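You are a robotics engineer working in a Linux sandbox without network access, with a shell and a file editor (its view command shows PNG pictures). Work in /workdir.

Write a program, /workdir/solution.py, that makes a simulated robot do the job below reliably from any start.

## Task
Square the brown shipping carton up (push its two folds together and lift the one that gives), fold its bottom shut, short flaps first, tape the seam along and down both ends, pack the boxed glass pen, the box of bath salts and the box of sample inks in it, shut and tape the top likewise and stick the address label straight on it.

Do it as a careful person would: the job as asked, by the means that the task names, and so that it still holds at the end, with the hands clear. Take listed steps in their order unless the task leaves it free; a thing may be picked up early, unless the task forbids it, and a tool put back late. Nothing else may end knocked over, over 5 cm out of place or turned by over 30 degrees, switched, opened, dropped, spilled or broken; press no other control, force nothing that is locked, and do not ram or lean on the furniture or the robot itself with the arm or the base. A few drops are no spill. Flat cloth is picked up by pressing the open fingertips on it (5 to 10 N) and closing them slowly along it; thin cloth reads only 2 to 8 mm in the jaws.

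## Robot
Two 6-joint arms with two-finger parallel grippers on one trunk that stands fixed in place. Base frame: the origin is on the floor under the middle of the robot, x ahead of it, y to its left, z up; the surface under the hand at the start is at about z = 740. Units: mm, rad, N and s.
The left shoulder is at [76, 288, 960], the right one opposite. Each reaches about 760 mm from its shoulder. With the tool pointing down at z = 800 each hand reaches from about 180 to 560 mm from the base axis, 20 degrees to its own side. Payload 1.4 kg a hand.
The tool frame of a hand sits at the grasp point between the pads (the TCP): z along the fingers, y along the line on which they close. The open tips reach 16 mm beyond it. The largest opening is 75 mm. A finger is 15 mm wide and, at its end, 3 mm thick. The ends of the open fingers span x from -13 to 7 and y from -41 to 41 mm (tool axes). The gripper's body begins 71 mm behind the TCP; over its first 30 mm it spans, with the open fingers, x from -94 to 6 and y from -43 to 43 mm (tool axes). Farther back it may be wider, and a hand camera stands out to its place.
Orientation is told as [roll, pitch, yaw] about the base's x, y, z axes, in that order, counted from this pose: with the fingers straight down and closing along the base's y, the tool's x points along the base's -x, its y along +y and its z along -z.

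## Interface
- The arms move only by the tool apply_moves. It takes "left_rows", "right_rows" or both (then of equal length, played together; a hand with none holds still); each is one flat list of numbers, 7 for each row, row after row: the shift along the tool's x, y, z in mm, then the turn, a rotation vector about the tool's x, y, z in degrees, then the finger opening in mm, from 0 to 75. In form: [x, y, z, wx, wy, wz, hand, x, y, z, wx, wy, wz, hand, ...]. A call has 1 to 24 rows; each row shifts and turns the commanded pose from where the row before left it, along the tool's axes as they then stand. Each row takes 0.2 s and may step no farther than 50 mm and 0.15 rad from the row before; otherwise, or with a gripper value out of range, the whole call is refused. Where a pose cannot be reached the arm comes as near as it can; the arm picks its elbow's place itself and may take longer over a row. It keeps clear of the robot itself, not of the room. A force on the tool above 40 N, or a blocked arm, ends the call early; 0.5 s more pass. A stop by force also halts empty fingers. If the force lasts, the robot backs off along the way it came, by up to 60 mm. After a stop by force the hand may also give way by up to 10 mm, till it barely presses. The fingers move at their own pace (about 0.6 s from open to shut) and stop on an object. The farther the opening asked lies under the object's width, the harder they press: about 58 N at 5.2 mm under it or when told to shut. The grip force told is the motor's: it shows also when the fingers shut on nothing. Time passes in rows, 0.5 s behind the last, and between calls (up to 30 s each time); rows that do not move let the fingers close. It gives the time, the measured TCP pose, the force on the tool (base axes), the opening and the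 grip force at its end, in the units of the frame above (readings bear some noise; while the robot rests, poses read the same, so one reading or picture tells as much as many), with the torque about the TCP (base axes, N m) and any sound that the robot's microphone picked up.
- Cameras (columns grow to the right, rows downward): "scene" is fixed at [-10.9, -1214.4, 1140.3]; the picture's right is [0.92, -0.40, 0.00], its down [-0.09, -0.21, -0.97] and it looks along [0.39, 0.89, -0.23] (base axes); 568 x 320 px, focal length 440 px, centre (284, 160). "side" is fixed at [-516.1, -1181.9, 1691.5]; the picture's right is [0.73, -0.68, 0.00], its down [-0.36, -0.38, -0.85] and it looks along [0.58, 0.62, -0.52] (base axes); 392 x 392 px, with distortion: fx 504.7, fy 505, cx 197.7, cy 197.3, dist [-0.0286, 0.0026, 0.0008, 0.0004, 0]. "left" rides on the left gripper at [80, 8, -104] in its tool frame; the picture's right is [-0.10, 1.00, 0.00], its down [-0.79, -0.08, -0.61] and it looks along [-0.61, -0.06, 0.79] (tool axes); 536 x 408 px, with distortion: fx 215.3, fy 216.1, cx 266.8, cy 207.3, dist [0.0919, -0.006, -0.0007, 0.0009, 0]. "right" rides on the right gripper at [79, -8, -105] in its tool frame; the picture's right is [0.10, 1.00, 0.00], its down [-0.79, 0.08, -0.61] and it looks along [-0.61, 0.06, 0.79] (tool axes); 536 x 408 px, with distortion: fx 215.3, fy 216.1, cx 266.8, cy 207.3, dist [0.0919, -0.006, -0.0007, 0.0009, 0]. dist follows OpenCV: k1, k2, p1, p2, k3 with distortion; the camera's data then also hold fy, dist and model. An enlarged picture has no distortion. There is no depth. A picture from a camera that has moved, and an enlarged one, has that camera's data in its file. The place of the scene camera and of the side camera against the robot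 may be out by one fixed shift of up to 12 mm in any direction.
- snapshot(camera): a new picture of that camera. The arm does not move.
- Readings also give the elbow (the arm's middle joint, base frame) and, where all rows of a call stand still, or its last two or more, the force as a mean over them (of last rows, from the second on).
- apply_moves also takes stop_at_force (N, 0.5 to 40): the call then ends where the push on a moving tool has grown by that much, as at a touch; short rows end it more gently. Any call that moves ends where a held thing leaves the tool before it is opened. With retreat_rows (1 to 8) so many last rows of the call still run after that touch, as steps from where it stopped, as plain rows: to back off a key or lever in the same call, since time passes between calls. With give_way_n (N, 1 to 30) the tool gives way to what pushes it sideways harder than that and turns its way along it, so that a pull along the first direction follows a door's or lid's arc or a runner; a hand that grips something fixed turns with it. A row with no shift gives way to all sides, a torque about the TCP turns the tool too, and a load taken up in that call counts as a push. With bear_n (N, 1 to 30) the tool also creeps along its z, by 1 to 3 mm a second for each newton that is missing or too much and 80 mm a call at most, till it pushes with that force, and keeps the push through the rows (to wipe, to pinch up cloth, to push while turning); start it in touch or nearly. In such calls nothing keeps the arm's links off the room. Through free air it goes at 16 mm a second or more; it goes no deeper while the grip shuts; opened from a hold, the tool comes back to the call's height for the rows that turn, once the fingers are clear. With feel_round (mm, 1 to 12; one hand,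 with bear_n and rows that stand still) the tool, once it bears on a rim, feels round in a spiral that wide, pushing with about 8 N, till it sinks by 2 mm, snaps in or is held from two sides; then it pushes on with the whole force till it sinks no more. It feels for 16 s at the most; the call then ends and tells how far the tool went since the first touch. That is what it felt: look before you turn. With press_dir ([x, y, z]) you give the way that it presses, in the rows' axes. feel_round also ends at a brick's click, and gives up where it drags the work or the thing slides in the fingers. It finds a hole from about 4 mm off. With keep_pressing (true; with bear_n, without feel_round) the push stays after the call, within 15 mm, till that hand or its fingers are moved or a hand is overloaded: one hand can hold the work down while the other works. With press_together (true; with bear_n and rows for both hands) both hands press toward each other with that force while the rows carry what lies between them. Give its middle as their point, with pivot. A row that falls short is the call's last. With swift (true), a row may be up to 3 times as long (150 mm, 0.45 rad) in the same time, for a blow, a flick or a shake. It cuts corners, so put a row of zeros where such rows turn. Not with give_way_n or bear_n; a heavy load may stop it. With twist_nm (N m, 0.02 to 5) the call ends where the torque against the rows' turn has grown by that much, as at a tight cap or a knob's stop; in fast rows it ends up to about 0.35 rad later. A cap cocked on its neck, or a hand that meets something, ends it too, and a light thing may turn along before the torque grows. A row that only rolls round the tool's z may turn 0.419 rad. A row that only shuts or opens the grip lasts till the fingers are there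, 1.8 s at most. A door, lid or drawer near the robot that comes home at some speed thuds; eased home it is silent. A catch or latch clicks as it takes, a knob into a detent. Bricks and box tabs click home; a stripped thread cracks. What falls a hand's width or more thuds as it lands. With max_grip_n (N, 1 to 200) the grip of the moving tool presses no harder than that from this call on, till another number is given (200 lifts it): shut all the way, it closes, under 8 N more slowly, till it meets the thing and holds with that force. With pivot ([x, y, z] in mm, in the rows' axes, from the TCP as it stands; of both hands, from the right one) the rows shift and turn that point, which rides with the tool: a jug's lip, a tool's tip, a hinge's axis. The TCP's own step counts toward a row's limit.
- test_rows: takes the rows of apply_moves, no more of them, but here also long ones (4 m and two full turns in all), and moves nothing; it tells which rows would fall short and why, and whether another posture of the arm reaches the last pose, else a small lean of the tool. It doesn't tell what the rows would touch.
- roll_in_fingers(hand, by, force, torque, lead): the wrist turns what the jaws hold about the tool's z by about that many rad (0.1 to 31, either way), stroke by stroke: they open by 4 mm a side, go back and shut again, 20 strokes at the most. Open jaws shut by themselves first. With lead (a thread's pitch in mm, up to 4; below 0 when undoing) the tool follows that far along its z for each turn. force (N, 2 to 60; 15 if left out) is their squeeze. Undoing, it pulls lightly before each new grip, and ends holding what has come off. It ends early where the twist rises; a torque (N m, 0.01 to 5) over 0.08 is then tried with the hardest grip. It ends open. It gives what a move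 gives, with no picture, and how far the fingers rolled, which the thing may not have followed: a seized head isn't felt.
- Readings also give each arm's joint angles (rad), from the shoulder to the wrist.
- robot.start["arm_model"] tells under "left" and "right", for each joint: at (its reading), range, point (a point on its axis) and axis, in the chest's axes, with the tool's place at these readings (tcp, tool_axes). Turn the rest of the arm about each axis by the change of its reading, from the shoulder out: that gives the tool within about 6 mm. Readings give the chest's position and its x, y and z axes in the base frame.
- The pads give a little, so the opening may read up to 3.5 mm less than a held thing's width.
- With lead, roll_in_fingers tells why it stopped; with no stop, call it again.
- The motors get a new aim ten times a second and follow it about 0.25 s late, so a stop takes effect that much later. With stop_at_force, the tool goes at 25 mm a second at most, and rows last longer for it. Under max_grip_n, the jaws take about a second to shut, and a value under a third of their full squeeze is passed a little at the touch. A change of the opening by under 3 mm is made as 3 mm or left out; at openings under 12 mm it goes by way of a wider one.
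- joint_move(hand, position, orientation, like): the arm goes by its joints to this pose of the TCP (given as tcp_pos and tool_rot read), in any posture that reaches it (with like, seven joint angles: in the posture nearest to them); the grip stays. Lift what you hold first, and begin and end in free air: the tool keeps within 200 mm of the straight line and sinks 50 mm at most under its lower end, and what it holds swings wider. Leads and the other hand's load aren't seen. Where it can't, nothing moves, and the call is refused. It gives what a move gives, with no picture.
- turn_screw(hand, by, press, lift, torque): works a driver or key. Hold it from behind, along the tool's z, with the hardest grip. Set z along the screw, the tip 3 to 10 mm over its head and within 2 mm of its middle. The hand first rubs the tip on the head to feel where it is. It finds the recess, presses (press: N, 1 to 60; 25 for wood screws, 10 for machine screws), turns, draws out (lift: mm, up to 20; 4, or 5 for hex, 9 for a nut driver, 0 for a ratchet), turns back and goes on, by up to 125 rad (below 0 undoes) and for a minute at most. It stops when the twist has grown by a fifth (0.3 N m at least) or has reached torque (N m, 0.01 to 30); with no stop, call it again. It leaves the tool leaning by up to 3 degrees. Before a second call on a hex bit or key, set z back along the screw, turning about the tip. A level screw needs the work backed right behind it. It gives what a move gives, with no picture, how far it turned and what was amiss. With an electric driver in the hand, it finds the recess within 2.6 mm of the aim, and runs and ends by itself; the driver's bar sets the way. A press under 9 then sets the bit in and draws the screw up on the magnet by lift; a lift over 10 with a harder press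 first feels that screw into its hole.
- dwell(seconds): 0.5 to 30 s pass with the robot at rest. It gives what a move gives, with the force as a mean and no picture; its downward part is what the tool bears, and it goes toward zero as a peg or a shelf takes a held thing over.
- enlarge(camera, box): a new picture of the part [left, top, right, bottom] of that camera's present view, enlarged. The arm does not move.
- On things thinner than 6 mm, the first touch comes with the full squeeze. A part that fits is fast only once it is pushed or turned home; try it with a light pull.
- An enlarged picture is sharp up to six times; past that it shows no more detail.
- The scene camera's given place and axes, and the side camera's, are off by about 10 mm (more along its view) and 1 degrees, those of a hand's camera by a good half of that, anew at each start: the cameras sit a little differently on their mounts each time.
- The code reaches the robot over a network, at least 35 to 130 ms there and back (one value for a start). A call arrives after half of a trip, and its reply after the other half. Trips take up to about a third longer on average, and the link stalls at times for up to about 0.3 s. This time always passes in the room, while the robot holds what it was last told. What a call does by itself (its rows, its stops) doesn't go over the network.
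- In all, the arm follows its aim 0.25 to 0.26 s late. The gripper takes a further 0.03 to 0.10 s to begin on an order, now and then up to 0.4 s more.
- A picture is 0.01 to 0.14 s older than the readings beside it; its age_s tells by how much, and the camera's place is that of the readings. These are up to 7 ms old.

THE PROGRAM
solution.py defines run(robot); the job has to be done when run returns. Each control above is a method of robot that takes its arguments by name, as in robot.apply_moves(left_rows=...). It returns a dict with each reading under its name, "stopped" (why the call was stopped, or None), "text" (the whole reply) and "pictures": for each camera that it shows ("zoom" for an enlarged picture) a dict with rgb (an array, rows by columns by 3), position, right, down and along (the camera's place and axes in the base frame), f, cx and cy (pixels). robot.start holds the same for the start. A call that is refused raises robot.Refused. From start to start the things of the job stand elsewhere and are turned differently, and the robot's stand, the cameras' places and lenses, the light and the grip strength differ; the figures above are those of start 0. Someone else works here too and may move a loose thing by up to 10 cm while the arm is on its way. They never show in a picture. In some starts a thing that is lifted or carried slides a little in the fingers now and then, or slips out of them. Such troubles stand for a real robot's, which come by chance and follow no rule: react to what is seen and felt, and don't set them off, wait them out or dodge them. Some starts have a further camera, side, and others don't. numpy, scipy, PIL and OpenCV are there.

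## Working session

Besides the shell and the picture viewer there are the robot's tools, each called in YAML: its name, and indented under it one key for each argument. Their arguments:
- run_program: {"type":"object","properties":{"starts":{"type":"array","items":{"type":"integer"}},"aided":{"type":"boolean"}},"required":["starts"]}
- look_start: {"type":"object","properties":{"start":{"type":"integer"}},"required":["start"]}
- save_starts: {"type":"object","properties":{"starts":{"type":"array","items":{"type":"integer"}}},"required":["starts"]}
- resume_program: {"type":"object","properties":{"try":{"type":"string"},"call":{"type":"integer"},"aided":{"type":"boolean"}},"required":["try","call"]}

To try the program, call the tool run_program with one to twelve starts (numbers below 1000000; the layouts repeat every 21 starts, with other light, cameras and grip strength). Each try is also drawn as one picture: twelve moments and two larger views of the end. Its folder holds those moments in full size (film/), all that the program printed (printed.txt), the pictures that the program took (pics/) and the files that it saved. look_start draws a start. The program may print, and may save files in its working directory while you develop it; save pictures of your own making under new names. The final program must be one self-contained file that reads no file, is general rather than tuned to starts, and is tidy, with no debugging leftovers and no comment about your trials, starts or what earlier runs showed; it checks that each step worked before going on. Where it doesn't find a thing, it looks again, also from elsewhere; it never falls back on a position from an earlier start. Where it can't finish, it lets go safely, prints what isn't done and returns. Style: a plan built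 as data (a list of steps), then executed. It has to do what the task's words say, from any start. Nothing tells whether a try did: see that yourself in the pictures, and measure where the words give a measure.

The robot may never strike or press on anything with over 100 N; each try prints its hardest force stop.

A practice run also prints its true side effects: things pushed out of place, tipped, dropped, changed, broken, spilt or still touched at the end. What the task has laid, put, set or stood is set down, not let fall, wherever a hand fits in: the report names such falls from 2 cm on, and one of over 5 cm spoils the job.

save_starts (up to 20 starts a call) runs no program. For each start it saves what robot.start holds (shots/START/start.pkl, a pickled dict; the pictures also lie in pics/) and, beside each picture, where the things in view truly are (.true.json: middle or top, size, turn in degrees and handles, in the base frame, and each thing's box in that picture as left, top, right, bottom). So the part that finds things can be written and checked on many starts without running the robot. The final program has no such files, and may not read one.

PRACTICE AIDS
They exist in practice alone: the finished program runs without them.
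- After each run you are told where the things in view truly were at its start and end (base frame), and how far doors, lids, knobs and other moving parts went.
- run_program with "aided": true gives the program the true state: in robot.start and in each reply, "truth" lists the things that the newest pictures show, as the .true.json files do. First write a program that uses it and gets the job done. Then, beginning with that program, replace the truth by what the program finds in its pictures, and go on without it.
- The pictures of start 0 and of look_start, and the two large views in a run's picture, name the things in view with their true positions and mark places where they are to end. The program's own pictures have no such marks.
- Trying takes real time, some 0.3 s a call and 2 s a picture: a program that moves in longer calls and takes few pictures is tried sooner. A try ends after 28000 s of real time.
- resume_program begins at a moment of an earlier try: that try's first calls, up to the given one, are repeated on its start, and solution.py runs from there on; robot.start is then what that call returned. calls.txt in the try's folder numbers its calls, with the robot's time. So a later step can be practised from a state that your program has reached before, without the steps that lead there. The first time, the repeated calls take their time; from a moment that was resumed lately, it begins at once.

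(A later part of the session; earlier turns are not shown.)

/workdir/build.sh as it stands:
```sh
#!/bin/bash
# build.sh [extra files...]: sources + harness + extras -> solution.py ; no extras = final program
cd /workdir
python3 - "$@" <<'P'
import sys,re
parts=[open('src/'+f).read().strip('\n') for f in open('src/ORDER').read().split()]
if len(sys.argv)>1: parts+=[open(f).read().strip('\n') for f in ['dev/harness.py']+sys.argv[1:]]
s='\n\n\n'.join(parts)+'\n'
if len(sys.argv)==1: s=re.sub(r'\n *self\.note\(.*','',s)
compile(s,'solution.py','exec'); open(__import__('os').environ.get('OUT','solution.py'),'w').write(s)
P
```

```bash
cd /workdir && ./build.sh && cp solution.py runs/final_112.py && rm -rf src_old_112 && cp -r src src_old_112 && diff runs/final_110.py solution.py; python3 -m pyflakes solution.py 2>&1 | head
```

```text
31a32,35
> class NoWay(Trouble):
>     """An arm cannot get through free air to where it is wanted."""
> 
> 
795a800
> MARGINS = (22, 15, 10)                                            # mm that ways through free air keep clear, as many as may be
1084c1089
<     def route(self, arm, goal, ignore=(), margin=22.0):
---
>     def route(self, arm, goal, margin):
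1088c1093
<         near_ends = np.minimum(self.clearance(arm, ends, ignore) - 2, margin)
---
>         near_ends = np.minimum(self.clearance(arm, ends) - 2, margin)
1094c1099
<             return (self.clearance(arm, qs, ignore) >= np.minimum(margin, (near_ends + 40 * away).min(axis=1))).all()
---
>             return (self.clearance(arm, qs) >= np.minimum(margin, (near_ends + 40 * away).min(axis=1))).all()
1106a1112,1115
>         def lifted(tree):
>             tool = arm.chain.forward(self.random.choice(tree[0]))
>             return arm.chain.inverse(shifted(tool, self.random.normal(60 * Z, [12, 12, 30])))[0][0]
> 
1119a1129,1130
>             if n % 10 >= 8:
>                 towards = lifted(trees[n % 2])
1133,1134c1144,1145
<     def travel(self, arm, goal, ignore=(), pace=1.0):
<         """Takes the arm through free air to a pose or to joint angles."""
---
>     def travel(self, arm, goal):
>         """Takes the arm through free air to a pose or to joint angles, the more slowly the narrower its way is."""
1140,1142c1151,1156
<             way = self.route(arm, goal, ignore)
<             if way is None:
<                 continue
---
>             for margin in MARGINS:
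>                 way = self.route(arm, goal, margin)
>                 if way is not None:
>                     break
>             else:
>                 break
1145,1146c1159,1160
<             lengths = np.maximum(lengths, np.abs(np.diff(np.vstack([arm.goal, way]), axis=0)).max(axis=1) / 0.16) / pace
<             marks = np.r_[0, np.cumsum(lengths)]
---
>             lengths = np.maximum(lengths, np.abs(np.diff(np.vstack([arm.goal, way]), axis=0)).max(axis=1) / 0.16)
>             marks = np.r_[0, np.cumsum(lengths)] * MARGINS[0] / margin
1155c1169
<         raise Trouble(f"the {arm.name} arm finds no free way")
---
>         raise NoWay(f"the {arm.name} arm finds no free way")
2690a2705
> DETOURS = np.array([rot(Z, bearing) @ X * length for length in (25, 45) for bearing in range(0, 360, 45)])
2931,2932c2946,2947
<     def bring_nearer(self, site):
<         """Pushes the carton toward a site or, where no push helps, carries it there."""
---
>     def plan_nearing(self, carton, site):
>         """A push that brings the carton nearer to a site, or None."""
2935a2951,2961
>         pushes = filter(None, (self.hands.plan_push(carton, carton.at(site + shift)) for shift in SHIFTS[:13]))
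>         return next((push for push in pushes if remoteness(push.stages[-1]) < 0.85 * remoteness(carton)), None)
> 
>     def plan_detour(self, carton, site):
>         """A push aside after which another one brings the carton nearer to a site, or None."""
>         asides = sorted(carton.site + DETOURS, key=lambda aside: np.linalg.norm(aside - site))
>         pushes = filter(None, (self.hands.plan_push(carton, carton.at(aside)) for aside in asides if self.sight.on_table(aside, 65)))
>         return next((push for push in pushes if self.plan_nearing(push.stages[-1], site)), None)
> 
>     def bring_nearer(self, site):
>         """Pushes the carton toward a site. Where that cannot be done, carries it there or else pushes it aside first."""
2937,2939c2963
<         goals = [carton.at(site + shift) for shift in SHIFTS[:13]]
<         pushes = filter(None, (hands.plan_push(carton, goal) for goal in goals))
<         push = next((push for push in pushes if remoteness(push.stages[-1]) < 0.85 * remoteness(carton)), None)
---
>         push = self.plan_nearing(carton, site)
2941c2965,2970
<             hands.push(push)
---
>             with suppress(NoWay):
>                 hands.push(push)
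>                 return
>         carry = next(filter(None, (hands.plan_tumble(carton, carton.at(site + shift)) for shift in SHIFTS[:13])), None)
>         if carry:
>             hands.tumble(carry)
2943c2972
<             hands.tumble(first((hands.plan_tumble(carton, goal) for goal in goals), "the hands cannot move the carton"))
---
>             hands.push(first([self.plan_detour(carton, site)], "the hands cannot move the carton"))
python3.13: No module named pyflakes
```

run_program:
  starts: [229,250,233,234,235,236]
  aided: false

```text
start 229: the program ran to its end; ended at 1741 s after 1025 calls; force stops 0; side effects: none; picture: runs/112_start229/film.png
truly, at the start (base frame, mm): brown shipping carton middle [402.0, -219.0, 742.0], turned -105.0 degrees; boxed glass pen middle [249.0, 150.0, 756.0], turned -78.0 degrees; brown shipping carton inside top [354.0, -206.0, 818.0], turned -105.0 degrees; box of bath salts middle [404.0, 171.0, 760.0], turned 9.0 degrees; box of sample inks middle [353.0, -24.0, 762.0], turned -8.0 degrees; address label middle [500.0, 20.0, 815.0], turned -90.0 degrees; brown shipping carton front bottom flap middle [311.0, -194.0, 742.0], turned to 0.0 degrees (shut 90.0, open 0.0); brown shipping carton back bottom flap middle [271.0, -339.0, 751.0], turned to 0.0 degrees (shut 90.0, open 0.0); brown shipping carton left bottom flap middle [326.0, -157.0, 748.0], turned to 0.0 degrees (shut 90.0, open 0.0); brown shipping carton back wall middle [362.0, -364.0, 751.0], turned to 178.0 degrees (shut 90.0, open 0.0); brown shipping carton left wall middle [412.0, -180.0, 748.0], turned to 2.0 degrees (shut 90.0, open 0.0); brown shipping carton right bottom flap middle [264.0, -378.0, 744.0], turned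 to -0.0 degrees (shut 90.0, open 0.0); brown shipping carton right wall middle [351.0, -403.0, 744.0], turned to 2.0 degrees (shut 90.0, open 0.0); brown shipping carton front top flap middle [492.0, -244.0, 742.0], turned to 0.0 degrees (shut 90.0, open 0.0); brown shipping carton back top flap middle [452.0, -389.0, 751.0], turned to 0.0 degrees (shut 90.0, open 0.0); brown shipping carton left top flap middle [499.0, -204.0, 748.0], turned to 0.0 degrees (shut 90.0, open 0.0)
truly, at the end (base frame, mm): brown shipping carton middle [465.0, -144.0, 797.0], turned -50.0 degrees; boxed glass pen middle [445.0, -162.0, 764.0], turned -51.0 degrees; brown shipping carton inside top [407.0, -194.0, 748.0], turned -50.0 degrees; box of bath salts middle [396.0, -209.0, 767.0], turned 130.0 degrees; box of sample inks middle [395.0, -209.0, 810.0], turned 40.0 degrees; address label middle [382.0, -208.0, 855.0], turned -140.0 degrees; brown shipping carton back top flap middle [379.0, -220.0, 853.0], turned to 90.3 degrees (shut 90.0, open 0.0); brown shipping carton back wall middle [349.0, -245.0, 797.0], turned to 90.8 degrees (shut 90.0, open 0.0); brown shipping carton right top flap middle [458.0, -255.0, 849.0], turned to 90.0 degrees (shut 90.0, open 0.0); brown shipping carton left top flap middle [357.0, -134.0, 849.0], turned to 90.8 degrees (shut 90.0, open 0.0); brown shipping carton right wall middle [483.0, -284.0, 797.0], turned to 89.2 degrees (shut 90.0, open 0.0); brown shipping carton front top flap middle [436.0, -169.0, 853.0], turned to 90.2 degrees (shut 90.0, open 0.0); brown shipping carton back bottom flap middle [379.0, -220.0, 742.0], turned to 90.0 degrees (shut 90.0, open 0.0); brown shipping carton right bottom flap middle [458.0, -255.0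, 745.0], turned to 89.7 degrees (shut 90.0, open 0.0); brown shipping carton left wall middle [332.0, -105.0, 797.0], turned to 89.2 degrees (shut 90.0, open 0.0); red tape gun middle [387.0, -641.0, 769.0], turned 10.0 degrees
truly, parts that move: brown shipping carton front bottom flap turns from 90 (shut) to 0 (open) degrees: 0 at the start, 0 to 90.4 on the way, 90 at the end; brown shipping carton back bottom flap turns from 90 (shut) to 0 (open) degrees: 0 at the start, 0 to 90.4 on the way, 90 at the end; brown shipping carton left bottom flap turns from 90 (shut) to 0 (open) degrees: 0 at the start, 0 to 151.4 on the way, 89.7 at the end; brown shipping carton back wall turns from 90 (shut) to 0 (open) degrees: 178 at the start, 45 to 178 on the way, 90.8 at the end; brown shipping carton left wall turns from 90 (shut) to 0 (open) degrees: 2 at the start, 2 to 135 on the way, 89.2 at the end; brown shipping carton right bottom flap turns from 90 (shut) to 0 (open) degrees: -0 at the start, -0 to 142.9 on the way, 89.7 at the end; brown shipping carton right wall turns from 90 (shut) to 0 (open) degrees: 2 at the start, 2 to 135 on the way, 89.2 at the end; brown shipping carton front top flap turns from 90 (shut) to 0 (open) degrees: 0 at the start, -0.3 to 90.3 on the way, 90.2 at the end
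Done.

start 250: the program ran to its end; ended at 1820 s after 1037 calls; force stops 0; side effects: none; picture: runs/112_start250/film.png
truly, at the start (base frame, mm): brown shipping carton middle [402.0, -219.0, 742.0], turned -105.0 degrees; boxed glass pen middle [249.0, 150.0, 756.0], turned -78.0 degrees; brown shipping carton inside top [354.0, -206.0, 818.0], turned -105.0 degrees; box of bath salts middle [404.0, 171.0, 760.0], turned 9.0 degrees; box of sample inks middle [353.0, -24.0, 762.0], turned -8.0 degrees; address label middle [500.0, 20.0, 815.0], turned -90.0 degrees; brown shipping carton front bottom flap middle [311.0, -194.0, 742.0], turned to 0.0 degrees (shut 90.0, open 0.0); brown shipping carton left bottom flap middle [326.0, -157.0, 748.0], turned to 0.0 degrees (shut 90.0, open 0.0); brown shipping carton left wall middle [412.0, -180.0, 748.0], turned to 2.0 degrees (shut 90.0, open 0.0); brown shipping carton back bottom flap middle [271.0, -339.0, 751.0], turned to 0.0 degrees (shut 90.0, open 0.0); brown shipping carton back wall middle [362.0, -364.0, 751.0], turned to 178.0 degrees (shut 90.0, open 0.0); brown shipping carton left top flap middle [499.0, -204.0, 748.0], turned to 0.0 degrees (shut 90.0, open 0.0); brown shipping carton front top flap middle [492.0, -244.0, 742.0], turned to 0.0 degrees (shut 90.0, open 0.0); brown shipping carton right bottom flap middle [264.0, -378.0, 744.0], turned to -0.0 degrees (shut 90.0, open 0.0); brown shipping carton right wall middle [351.0, -403.0, 744.0], turned to 2.0 degrees (shut 90.0, open 0.0); brown shipping carton back top flap middle [452.0, -389.0, 751.0], turned to 0.0 degrees (shut 90.0, open 0.0)
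truly, at the end (base frame, mm): brown shipping carton middle [464.0, -143.0, 797.0], turned -50.0 degrees; boxed glass pen middle [441.0, -164.0, 764.0], turned -50.0 degrees; brown shipping carton inside top [405.0, -192.0, 748.0], turned -50.0 degrees; box of bath salts middle [395.0, -207.0, 767.0], turned 130.0 degrees; box of sample inks middle [392.0, -207.0, 810.0], turned 39.0 degrees; address label middle [381.0, -213.0, 855.0], turned -141.0 degrees; brown shipping carton back top flap middle [378.0, -220.0, 853.0], turned to 90.2 degrees (shut 90.0, open 0.0); brown shipping carton back wall middle [348.0, -244.0, 797.0], turned to 91.5 degrees (shut 90.0, open 0.0); brown shipping carton right top flap middle [456.0, -255.0, 849.0], turned to 89.9 degrees (shut 90.0, open 0.0); brown shipping carton left top flap middle [356.0, -133.0, 849.0], turned to 89.9 degrees (shut 90.0, open 0.0); brown shipping carton right wall middle [481.0, -284.0, 797.0], turned to 88.5 degrees (shut 90.0, open 0.0); brown shipping carton front top flap middle [435.0, -168.0, 853.0], turned to 90.2 degrees (shut 90.0, open 0.0); brown shipping carton back bottom flap middle [378.0, -220.0, 742.0], turned to 90.0 degrees (shut 90.0, open 0.0); brown shipping carton right bottom flap middle [456.0, -255.0, 745.0], turned to 89.7 degrees (shut 90.0, open 0.0); brown shipping carton left wall middle [331.0, -104.0, 797.0], turned to 88.5 degrees (shut 90.0, open 0.0); brown shipping carton left bottom flap middle [356.0, -133.0, 745.0], turned to 89.7 degrees (shut 90.0, open 0.0)
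truly, parts that move: brown shipping carton front bottom flap turns from 90 (shut) to 0 (open) degrees: 0 at the start, 0 to 90.4 on the way, 90 at the end; brown shipping carton left bottom flap turns from 90 (shut) to 0 (open) degrees: 0 at the start, 0 to 150.5 on the way, 89.7 at the end; brown shipping carton left wall turns from 90 (shut) to 0 (open) degrees: 2 at the start, 2 to 135 on the way, 88.5 at the end; brown shipping carton back bottom flap turns from 90 (shut) to 0 (open) degrees: 0 at the start, 0 to 90.3 on the way, 90 at the end; brown shipping carton back wall turns from 90 (shut) to 0 (open) degrees: 178 at the start, 45 to 178 on the way, 91.5 at the end; brown shipping carton left top flap turns from 90 (shut) to 0 (open) degrees: 0 at the start, 0 to 145.4 on the way, 89.9 at the end; brown shipping carton front top flap turns from 90 (shut) to 0 (open) degrees: 0 at the start, -0.1 to 90.3 on the way, 90.2 at the end; brown shipping carton right bottom flap turns from 90 (shut) to 0 (open) degrees: -0 at the start, -0 to 138.8 on the way, 89.7 at the end
move the goods out of the way: a hand has lost what it held
pack the pen: the pen no longer lies as the grasp needs it
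Done.

start 233: the program ran to its end; ended at 1698 s after 981 calls; force stops 0; side effects: none; picture: runs/112_start233/film.png
truly, at the start (base frame, mm): brown shipping carton middle [435.0, -143.0, 742.0], turned -103.0 degrees; boxed glass pen middle [244.0, 52.0, 756.0], turned -89.0 degrees; brown shipping carton inside top [387.0, -132.0, 818.0], turned -103.0 degrees; box of bath salts middle [368.0, 183.0, 760.0], turned 29.0 degrees; box of sample inks middle [393.0, 74.0, 762.0], turned -153.0 degrees; address label middle [499.0, 68.0, 815.0], turned -99.0 degrees; brown shipping carton back bottom flap middle [311.0, -269.0, 751.0], turned to 0.0 degrees (shut 90.0, open 0.0); brown shipping carton back wall middle [403.0, -289.0, 751.0], turned to 178.0 degrees (shut 90.0, open 0.0); brown shipping carton right bottom flap middle [306.0, -309.0, 744.0], turned to -0.0 degrees (shut 90.0, open 0.0); brown shipping carton front bottom flap middle [344.0, -123.0, 742.0], turned to 0.0 degrees (shut 90.0, open 0.0); brown shipping carton right wall middle [394.0, -329.0, 744.0], turned to 2.0 degrees (shut 90.0, open 0.0); brown shipping carton left bottom flap middle [356.0, -85.0, 748.0], turned to 0.0 degrees (shut 90.0, open 0.0); brown shipping carton left wall middle [444.0, -104.0, 748.0], turned to 2.0 degrees (shut 90.0, open 0.0); label feeder middle [524.0, 64.0, 777.0], turned -99.0 degrees; brown shipping carton back top flap middle [494.0, -310.0, 751.0], turned to 0.0 degrees (shut 90.0, open 0.0); brown shipping carton right top flap middle [482.0, -348.0, 744.0], turned to -0.0 degrees (shut 90.0, open 0.0)
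truly, at the end (base frame, mm): brown shipping carton middle [475.0, -124.0, 797.0], turned -50.0 degrees; boxed glass pen middle [450.0, -140.0, 764.0], turned 128.0 degrees; brown shipping carton inside top [416.0, -173.0, 748.0], turned -50.0 degrees; box of bath salts middle [407.0, -185.0, 767.0], turned 129.0 degrees; box of sample inks middle [401.0, -188.0, 810.0], turned -141.0 degrees; address label middle [388.0, -186.0, 855.0], turned -141.0 degrees; brown shipping carton back top flap middle [384.0, -196.0, 853.0], turned to 90.2 degrees (shut 90.0, open 0.0); brown shipping carton back wall middle [355.0, -220.0, 797.0], turned to 88.8 degrees (shut 90.0, open 0.0); brown shipping carton right top flap middle [466.0, -232.0, 849.0], turned to 89.9 degrees (shut 90.0, open 0.0); brown shipping carton right wall middle [490.0, -262.0, 797.0], turned to 91.2 degrees (shut 90.0, open 0.0); brown shipping carton left top flap middle [364.0, -112.0, 849.0], turned to 89.9 degrees (shut 90.0, open 0.0); brown shipping carton front top flap middle [446.0, -149.0, 853.0], turned to 90.2 degrees (shut 90.0, open 0.0); brown shipping carton back bottom flap middle [384.0, -196.0, 742.0], turned to 90.0 degrees (shut 90.0, open 0.0); red tape gun middle [411.0, -599.0, 769.0], turned -1.0 degrees; brown shipping carton right bottom flap middle [466.0, -232.0, 745.0], turned to 89.7 degrees (shut 90.0, open 0.0); brown shipping carton left wall middle [340.0, -83.0, 797.0], turned to 91.2 degrees (shut 90.0, open 0.0)
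truly, parts that move: brown shipping carton back bottom flap turns from 90 (shut) to 0 (open) degrees: 0 at the start, -1.5 to 90.3 on the way, 90 at the end; brown shipping carton back wall turns from 90 (shut) to 0 (open) degrees: 178 at the start, 45 to 178 on the way, 88.8 at the end; brown shipping carton right bottom flap turns from 90 (shut) to 0 (open) degrees: -0 at the start, -0 to 145.5 on the way, 89.7 at the end; brown shipping carton front bottom flap turns from 90 (shut) to 0 (open) degrees: 0 at the start, -1.4 to 90.3 on the way, 90 at the end; brown shipping carton right wall turns from 90 (shut) to 0 (open) degrees: 2 at the start, 2 to 135 on the way, 91.2 at the end; brown shipping carton left bottom flap turns from 90 (shut) to 0 (open) degrees: 0 at the start, 0 to 144.7 on the way, 89.7 at the end; brown shipping carton left wall turns from 90 (shut) to 0 (open) degrees: 2 at the start, 2 to 135 on the way, 91.2 at the end; brown shipping carton back top flap turns from 90 (shut) to 0 (open) degrees: 0 at the start, -1.1 to 90.3 on the way, 90.2 at the end
Done.

start 234: the program ran to its end; ended at 1477 s after 917 calls; force stops 0; side effects: none; picture: runs/112_start234/film.png
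truly, at the start (base frame, mm): boxed glass pen middle [348.0, 189.0, 756.0], turned -84.0 degrees; brown shipping carton inside top [477.0, -71.0, 818.0], turned -97.0 degrees; box of bath salts middle [451.0, 241.0, 760.0], turned 109.0 degrees; box of sample inks middle [539.0, 208.0, 762.0], turned 90.0 degrees; address label middle [656.0, 124.0, 815.0], turned -100.0 degrees; brown shipping carton front bottom flap middle [433.0, -65.0, 742.0], turned to 0.0 degrees (shut 90.0, open 0.0); brown shipping carton left bottom flap middle [442.0, -26.0, 748.0], turned to 0.0 degrees (shut 90.0, open 0.0); brown shipping carton back bottom flap middle [414.0, -214.0, 751.0], turned to 0.0 degrees (shut 90.0, open 0.0); brown shipping carton right bottom flap middle [412.0, -254.0, 744.0], turned to -0.0 degrees (shut 90.0, open 0.0); brown shipping carton left wall middle [531.0, -37.0, 748.0], turned to 2.0 degrees (shut 90.0, open 0.0); brown shipping carton back wall middle [507.0, -226.0, 751.0], turned to 178.0 degrees (shut 90.0, open 0.0); label feeder middle [682.0, 119.0, 777.0], turned -100.0 degrees; brown shipping carton right wall middle [501.0, -266.0, 744.0], turned to 2.0 degrees (shut 90.0, open 0.0); brown shipping carton left top flap middle [621.0, -49.0, 748.0], turned to 0.0 degrees (shut 90.0, open 0.0); brown shipping carton front top flap middle [619.0, -89.0, 742.0], turned to 0.0 degrees (shut 90.0, open 0.0)
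truly, at the end (base frame, mm): brown shipping carton middle [508.0, -115.0, 797.0], turned -48.0 degrees; boxed glass pen middle [485.0, -134.0, 764.0], turned 133.0 degrees; brown shipping carton inside top [452.0, -167.0, 748.0], turned -48.0 degrees; box of bath salts middle [441.0, -178.0, 767.0], turned -48.0 degrees; box of sample inks middle [439.0, -182.0, 810.0], turned 42.0 degrees; address label middle [427.0, -185.0, 855.0], turned -138.0 degrees; brown shipping carton back top flap middle [422.0, -192.0, 853.0], turned to 90.3 degrees (shut 90.0, open 0.0); brown shipping carton back wall middle [394.0, -218.0, 797.0], turned to 89.4 degrees (shut 90.0, open 0.0); brown shipping carton right top flap middle [504.0, -224.0, 849.0], turned to 90.5 degrees (shut 90.0, open 0.0); brown shipping carton left top flap middle [398.0, -109.0, 849.0], turned to 90.0 degrees (shut 90.0, open 0.0); brown shipping carton right wall middle [530.0, -253.0, 797.0], turned to 90.6 degrees (shut 90.0, open 0.0); brown shipping carton front top flap middle [480.0, -141.0, 853.0], turned to 90.2 degrees (shut 90.0, open 0.0); brown shipping carton back bottom flap middle [422.0, -192.0, 742.0], turned to 90.0 degrees (shut 90.0, open 0.0); red tape gun middle [490.0, -538.0, 769.0], turned -1.0 degrees; brown shipping carton right bottom flap middle [504.0, -224.0, 745.0], turned to 89.7 degrees (shut 90.0, open 0.0); brown shipping carton left wall middle [372.0, -80.0, 797.0], turned to 90.6 degrees (shut 90.0, open 0.0)
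truly, parts that move: brown shipping carton front bottom flap turns from 90 (shut) to 0 (open) degrees: 0 at the start, 0 to 90.4 on the way, 90 at the end; brown shipping carton left bottom flap turns from 90 (shut) to 0 (open) degrees: 0 at the start, 0 to 146.3 on the way, 89.7 at the end; brown shipping carton back bottom flap turns from 90 (shut) to 0 (open) degrees: 0 at the start, 0 to 90.3 on the way, 90 at the end; brown shipping carton right bottom flap turns from 90 (shut) to 0 (open) degrees: -0 at the start, -0 to 150.9 on the way, 89.7 at the end; brown shipping carton left wall turns from 90 (shut) to 0 (open) degrees: 2 at the start, 2 to 135 on the way, 90.6 at the end; brown shipping carton back wall turns from 90 (shut) to 0 (open) degrees: 178 at the start, 45 to 178 on the way, 89.4 at the end; brown shipping carton right wall turns from 90 (shut) to 0 (open) degrees: 2 at the start, 2 to 135 on the way, 90.6 at the end; brown shipping carton left top flap turns from 90 (shut) to 0 (open) degrees: 0 at the start, 0 to 145.5 on the way, 90 at the end
Done.

start 235: the program ran to its end; ended at 1695 s after 1051 calls; force stops 0; side effects: none; picture: runs/112_start235/film.png
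truly, at the start (base frame, mm): brown shipping carton middle [353.0, -154.0, 742.0], turned -77.0 degrees; boxed glass pen middle [313.0, 116.0, 756.0], turned 73.0 degrees; brown shipping carton inside top [305.0, -165.0, 818.0], turned -77.0 degrees; box of bath salts middle [478.0, 219.0, 760.0], turned -14.0 degrees; box of sample inks middle [436.0, 91.0, 762.0], turned -161.0 degrees; address label middle [581.0, 65.0, 815.0], turned -85.0 degrees; brown shipping carton left wall middle [344.0, -115.0, 748.0], turned to 2.0 degrees (shut 90.0, open 0.0); brown shipping carton front bottom flap middle [262.0, -175.0, 742.0], turned to 0.0 degrees (shut 90.0, open 0.0); brown shipping carton left bottom flap middle [257.0, -135.0, 748.0], turned to 0.0 degrees (shut 90.0, open 0.0); brown shipping carton back wall middle [386.0, -301.0, 751.0], turned to 178.0 degrees (shut 90.0, open 0.0); brown shipping carton back bottom flap middle [295.0, -321.0, 751.0], turned to 0.0 degrees (shut 90.0, open 0.0); brown shipping carton front top flap middle [445.0, -134.0, 742.0], turned to 0.0 degrees (shut 90.0, open 0.0); brown shipping carton left top flap middle [432.0, -95.0, 748.0], turned to 0.0 degrees (shut 90.0, open 0.0); brown shipping carton back top flap middle [478.0, -280.0, 751.0], turned to 0.0 degrees (shut 90.0, open 0.0); brown shipping carton right wall middle [395.0, -340.0, 744.0], turned to 2.0 degrees (shut 90.0, open 0.0); brown shipping carton right bottom flap middle [307.0, -359.0, 744.0], turned to -0.0 degrees (shut 90.0, open 0.0)
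truly, at the end (base frame, mm): brown shipping carton middle [515.0, -118.0, 797.0], turned -51.0 degrees; boxed glass pen middle [494.0, -136.0, 764.0], turned 128.0 degrees; brown shipping carton inside top [455.0, -165.0, 748.0], turned -51.0 degrees; box of bath salts middle [447.0, -178.0, 767.0], turned 129.0 degrees; box of sample inks middle [441.0, -180.0, 810.0], turned -142.0 degrees; address label middle [425.0, -186.0, 855.0], turned -142.0 degrees; brown shipping carton back top flap middle [424.0, -189.0, 853.0], turned to 90.2 degrees (shut 90.0, open 0.0); brown shipping carton back wall middle [394.0, -213.0, 797.0], turned to 89.7 degrees (shut 90.0, open 0.0); brown shipping carton right top flap middle [504.0, -226.0, 849.0], turned to 90.0 degrees (shut 90.0, open 0.0); brown shipping carton left top flap middle [405.0, -104.0, 849.0], turned to 89.9 degrees (shut 90.0, open 0.0); brown shipping carton right wall middle [528.0, -256.0, 797.0], turned to 90.3 degrees (shut 90.0, open 0.0); brown shipping carton front top flap middle [485.0, -141.0, 853.0], turned to 90.2 degrees (shut 90.0, open 0.0); brown shipping carton back bottom flap middle [424.0, -189.0, 742.0], turned to 90.0 degrees (shut 90.0, open 0.0); brown shipping carton right bottom flap middle [504.0, -226.0, 745.0], turned to 89.7 degrees (shut 90.0, open 0.0); brown shipping carton left wall middle [382.0, -74.0, 797.0], turned to 90.3 degrees (shut 90.0, open 0.0); red tape gun middle [526.0, -571.0, 769.0], turned 26.0 degrees
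truly, parts that move: brown shipping carton left wall turns from 90 (shut) to 0 (open) degrees: 2 at the start, 2 to 135 on the way, 90.3 at the end; brown shipping carton front bottom flap turns from 90 (shut) to 0 (open) degrees: 0 at the start, -0.1 to 90.4 on the way, 90 at the end; brown shipping carton left bottom flap turns from 90 (shut) to 0 (open) degrees: 0 at the start, 0 to 143 on the way, 89.7 at the end; brown shipping carton back wall turns from 90 (shut) to 0 (open) degrees: 178 at the start, 45 to 178 on the way, 89.7 at the end; brown shipping carton back bottom flap turns from 90 (shut) to 0 (open) degrees: 0 at the start, -0.3 to 90.1 on the way, 90 at the end; brown shipping carton front top flap turns from 90 (shut) to 0 (open) degrees: 0 at the start, -0.1 to 90.3 on the way, 90.2 at the end; brown shipping carton left top flap turns from 90 (shut) to 0 (open) degrees: 0 at the start, 0 to 144.8 on the way, 89.9 at the end; brown shipping carton back top flap turns from 90 (shut) to 0 (open) degrees: 0 at the start, -0.5 to 90.3 on the way, 90.2 at the end
lay the tape gun ready: the hand has missed the tape gun
push the carton's folds together: the fingertips have slipped off the carton
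push the carton's folds together: the fingertips have slipped off the carton
tape the bottom: the hand has missed the tape gun
Done.

start 236: the program ran to its end; ended at 1576 s after 954 calls; force stops 0; side effects: none; picture: runs/112_start236/film.png
truly, at the start (base frame, mm): brown shipping carton middle [441.0, -193.0, 742.0], turned -90.0 degrees; boxed glass pen middle [455.0, 187.0, 756.0], turned 81.0 degrees; brown shipping carton inside top [391.0, -193.0, 818.0], turned -90.0 degrees; box of bath salts middle [607.0, 89.0, 760.0], turned 140.0 degrees; box of sample inks middle [484.0, -17.0, 762.0], turned 144.0 degrees; address label middle [646.0, -72.0, 815.0], turned -80.0 degrees; brown shipping carton front bottom flap middle [347.0, -193.0, 742.0], turned to 0.0 degrees (shut 90.0, open 0.0); brown shipping carton left bottom flap middle [351.0, -153.0, 748.0], turned to 0.0 degrees (shut 90.0, open 0.0); brown shipping carton back bottom flap middle [346.0, -343.0, 751.0], turned to 0.0 degrees (shut 90.0, open 0.0); brown shipping carton left wall middle [441.0, -153.0, 748.0], turned to 2.0 degrees (shut 90.0, open 0.0); brown shipping carton right bottom flap middle [350.0, -383.0, 744.0], turned to -0.0 degrees (shut 90.0, open 0.0); brown shipping carton back wall middle [440.0, -343.0, 751.0], turned to 178.0 degrees (shut 90.0, open 0.0); brown shipping carton right wall middle [440.0, -383.0, 744.0], turned to 2.0 degrees (shut 90.0, open 0.0); brown shipping carton front top flap middle [534.0, -194.0, 742.0], turned to 0.0 degrees (shut 90.0, open 0.0); brown shipping carton left top flap middle [531.0, -153.0, 748.0], turned to 0.0 degrees (shut 90.0, open 0.0); brown shipping carton back top flap middle [534.0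, -343.0, 751.0], turned to 0.0 degrees (shut 90.0, open 0.0)
truly, at the end (base frame, mm): brown shipping carton middle [510.0, -115.0, 797.0], turned -48.0 degrees; boxed glass pen middle [485.0, -132.0, 764.0], turned -48.0 degrees; brown shipping carton inside top [453.0, -166.0, 748.0], turned -48.0 degrees; box of bath salts middle [440.0, -174.0, 767.0], turned -48.0 degrees; box of sample inks middle [437.0, -180.0, 810.0], turned -138.0 degrees; address label middle [432.0, -180.0, 855.0], turned -136.0 degrees; brown shipping carton back top flap middle [421.0, -188.0, 853.0], turned to 90.2 degrees (shut 90.0, open 0.0); brown shipping carton back wall middle [392.0, -213.0, 797.0], turned to 87.9 degrees (shut 90.0, open 0.0); brown shipping carton right top flap middle [505.0, -221.0, 849.0], turned to 89.9 degrees (shut 90.0, open 0.0); brown shipping carton left top flap middle [397.0, -107.0, 849.0], turned to 89.9 degrees (shut 90.0, open 0.0); brown shipping carton right wall middle [529.0, -251.0, 797.0], turned to 92.1 degrees (shut 90.0, open 0.0); brown shipping carton front top flap middle [482.0, -140.0, 853.0], turned to 90.2 degrees (shut 90.0, open 0.0); brown shipping carton back bottom flap middle [421.0, -188.0, 742.0], turned to 90.0 degrees (shut 90.0, open 0.0); brown shipping carton left wall middle [373.0, -77.0, 797.0], turned to 92.1 degrees (shut 90.0, open 0.0); brown shipping carton left bottom flap middle [397.0, -107.0, 745.0], turned to 89.7 degrees (shut 90.0, open 0.0); brown shipping carton front bottom flap middle [482.0, -140.0, 742.0], turned to 90.0 degrees (shut 90.0, open 0.0)
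truly, parts that move: brown shipping carton front bottom flap turns from 90 (shut) to 0 (open) degrees: 0 at the start, -1.6 to 90.3 on the way, 90 at the end; brown shipping carton left bottom flap turns from 90 (shut) to 0 (open) degrees: 0 at the start, 0 to 138.1 on the way, 89.7 at the end; brown shipping carton back bottom flap turns from 90 (shut) to 0 (open) degrees: 0 at the start, -1.5 to 90.3 on the way, 90 at the end; brown shipping carton left wall turns from 90 (shut) to 0 (open) degrees: 2 at the start, 2 to 135 on the way, 92.1 at the end; brown shipping carton right bottom flap turns from 90 (shut) to 0 (open) degrees: -0 at the start, -0 to 148.3 on the way, 89.7 at the end; brown shipping carton back wall turns from 90 (shut) to 0 (open) degrees: 178 at the start, 45 to 178 on the way, 87.9 at the end; brown shipping carton right wall turns from 90 (shut) to 0 (open) degrees: 2 at the start, 2 to 135 on the way, 92.1 at the end; brown shipping carton front top flap turns from 90 (shut) to 0 (open) degrees: 0 at the start, -1 to 90.3 on the way, 90.2 at the end
Done.
```

```bash
cd /workdir; B=-2 python3 tools/endviews.py 112_start229 112_start250 112_start233; cp /tmp/m.png /tmp/ma.png; B=-2 python3 tools/endviews.py 112_start234 112_start235 112_start236; cp /tmp/m.png /tmp/mb.png
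```

```text
112_start229 gaps ['760.8', '1548.6', '1699.0'] tapes ['760.8', '1548.6'] ['480_left', '487_right', '974_left', '978_right', '1055_right']
112_start250 gaps ['730.4', '1618.1', '1779.3'] tapes ['730.4', '1618.1'] ['448_left', '452_right', '988_left', '992_right', '1074_right']
112_start233 gaps ['679.5', '1509.2', '1655.9'] tapes ['679.5', '1509.2'] ['433_left', '437_right', '930_left', '934_right', '1011_right']
112_start234 gaps ['653.1', '1283.2', '1435.9'] tapes ['653.1', '1283.2'] ['425_left', '431_right', '860_left', '864_right', '947_right']
112_start235 gaps ['809.6', '1503.5', '1655.3'] tapes ['809.6', '1503.5'] ['544_left', '548_right', '1001_left', '1006_right', '1084_right']
112_start236 gaps ['733.7', '1392.2', '1537.3'] tapes ['733.7', '1392.2'] ['466_left', '470_right', '901_left', '905_right', '987_right']
```

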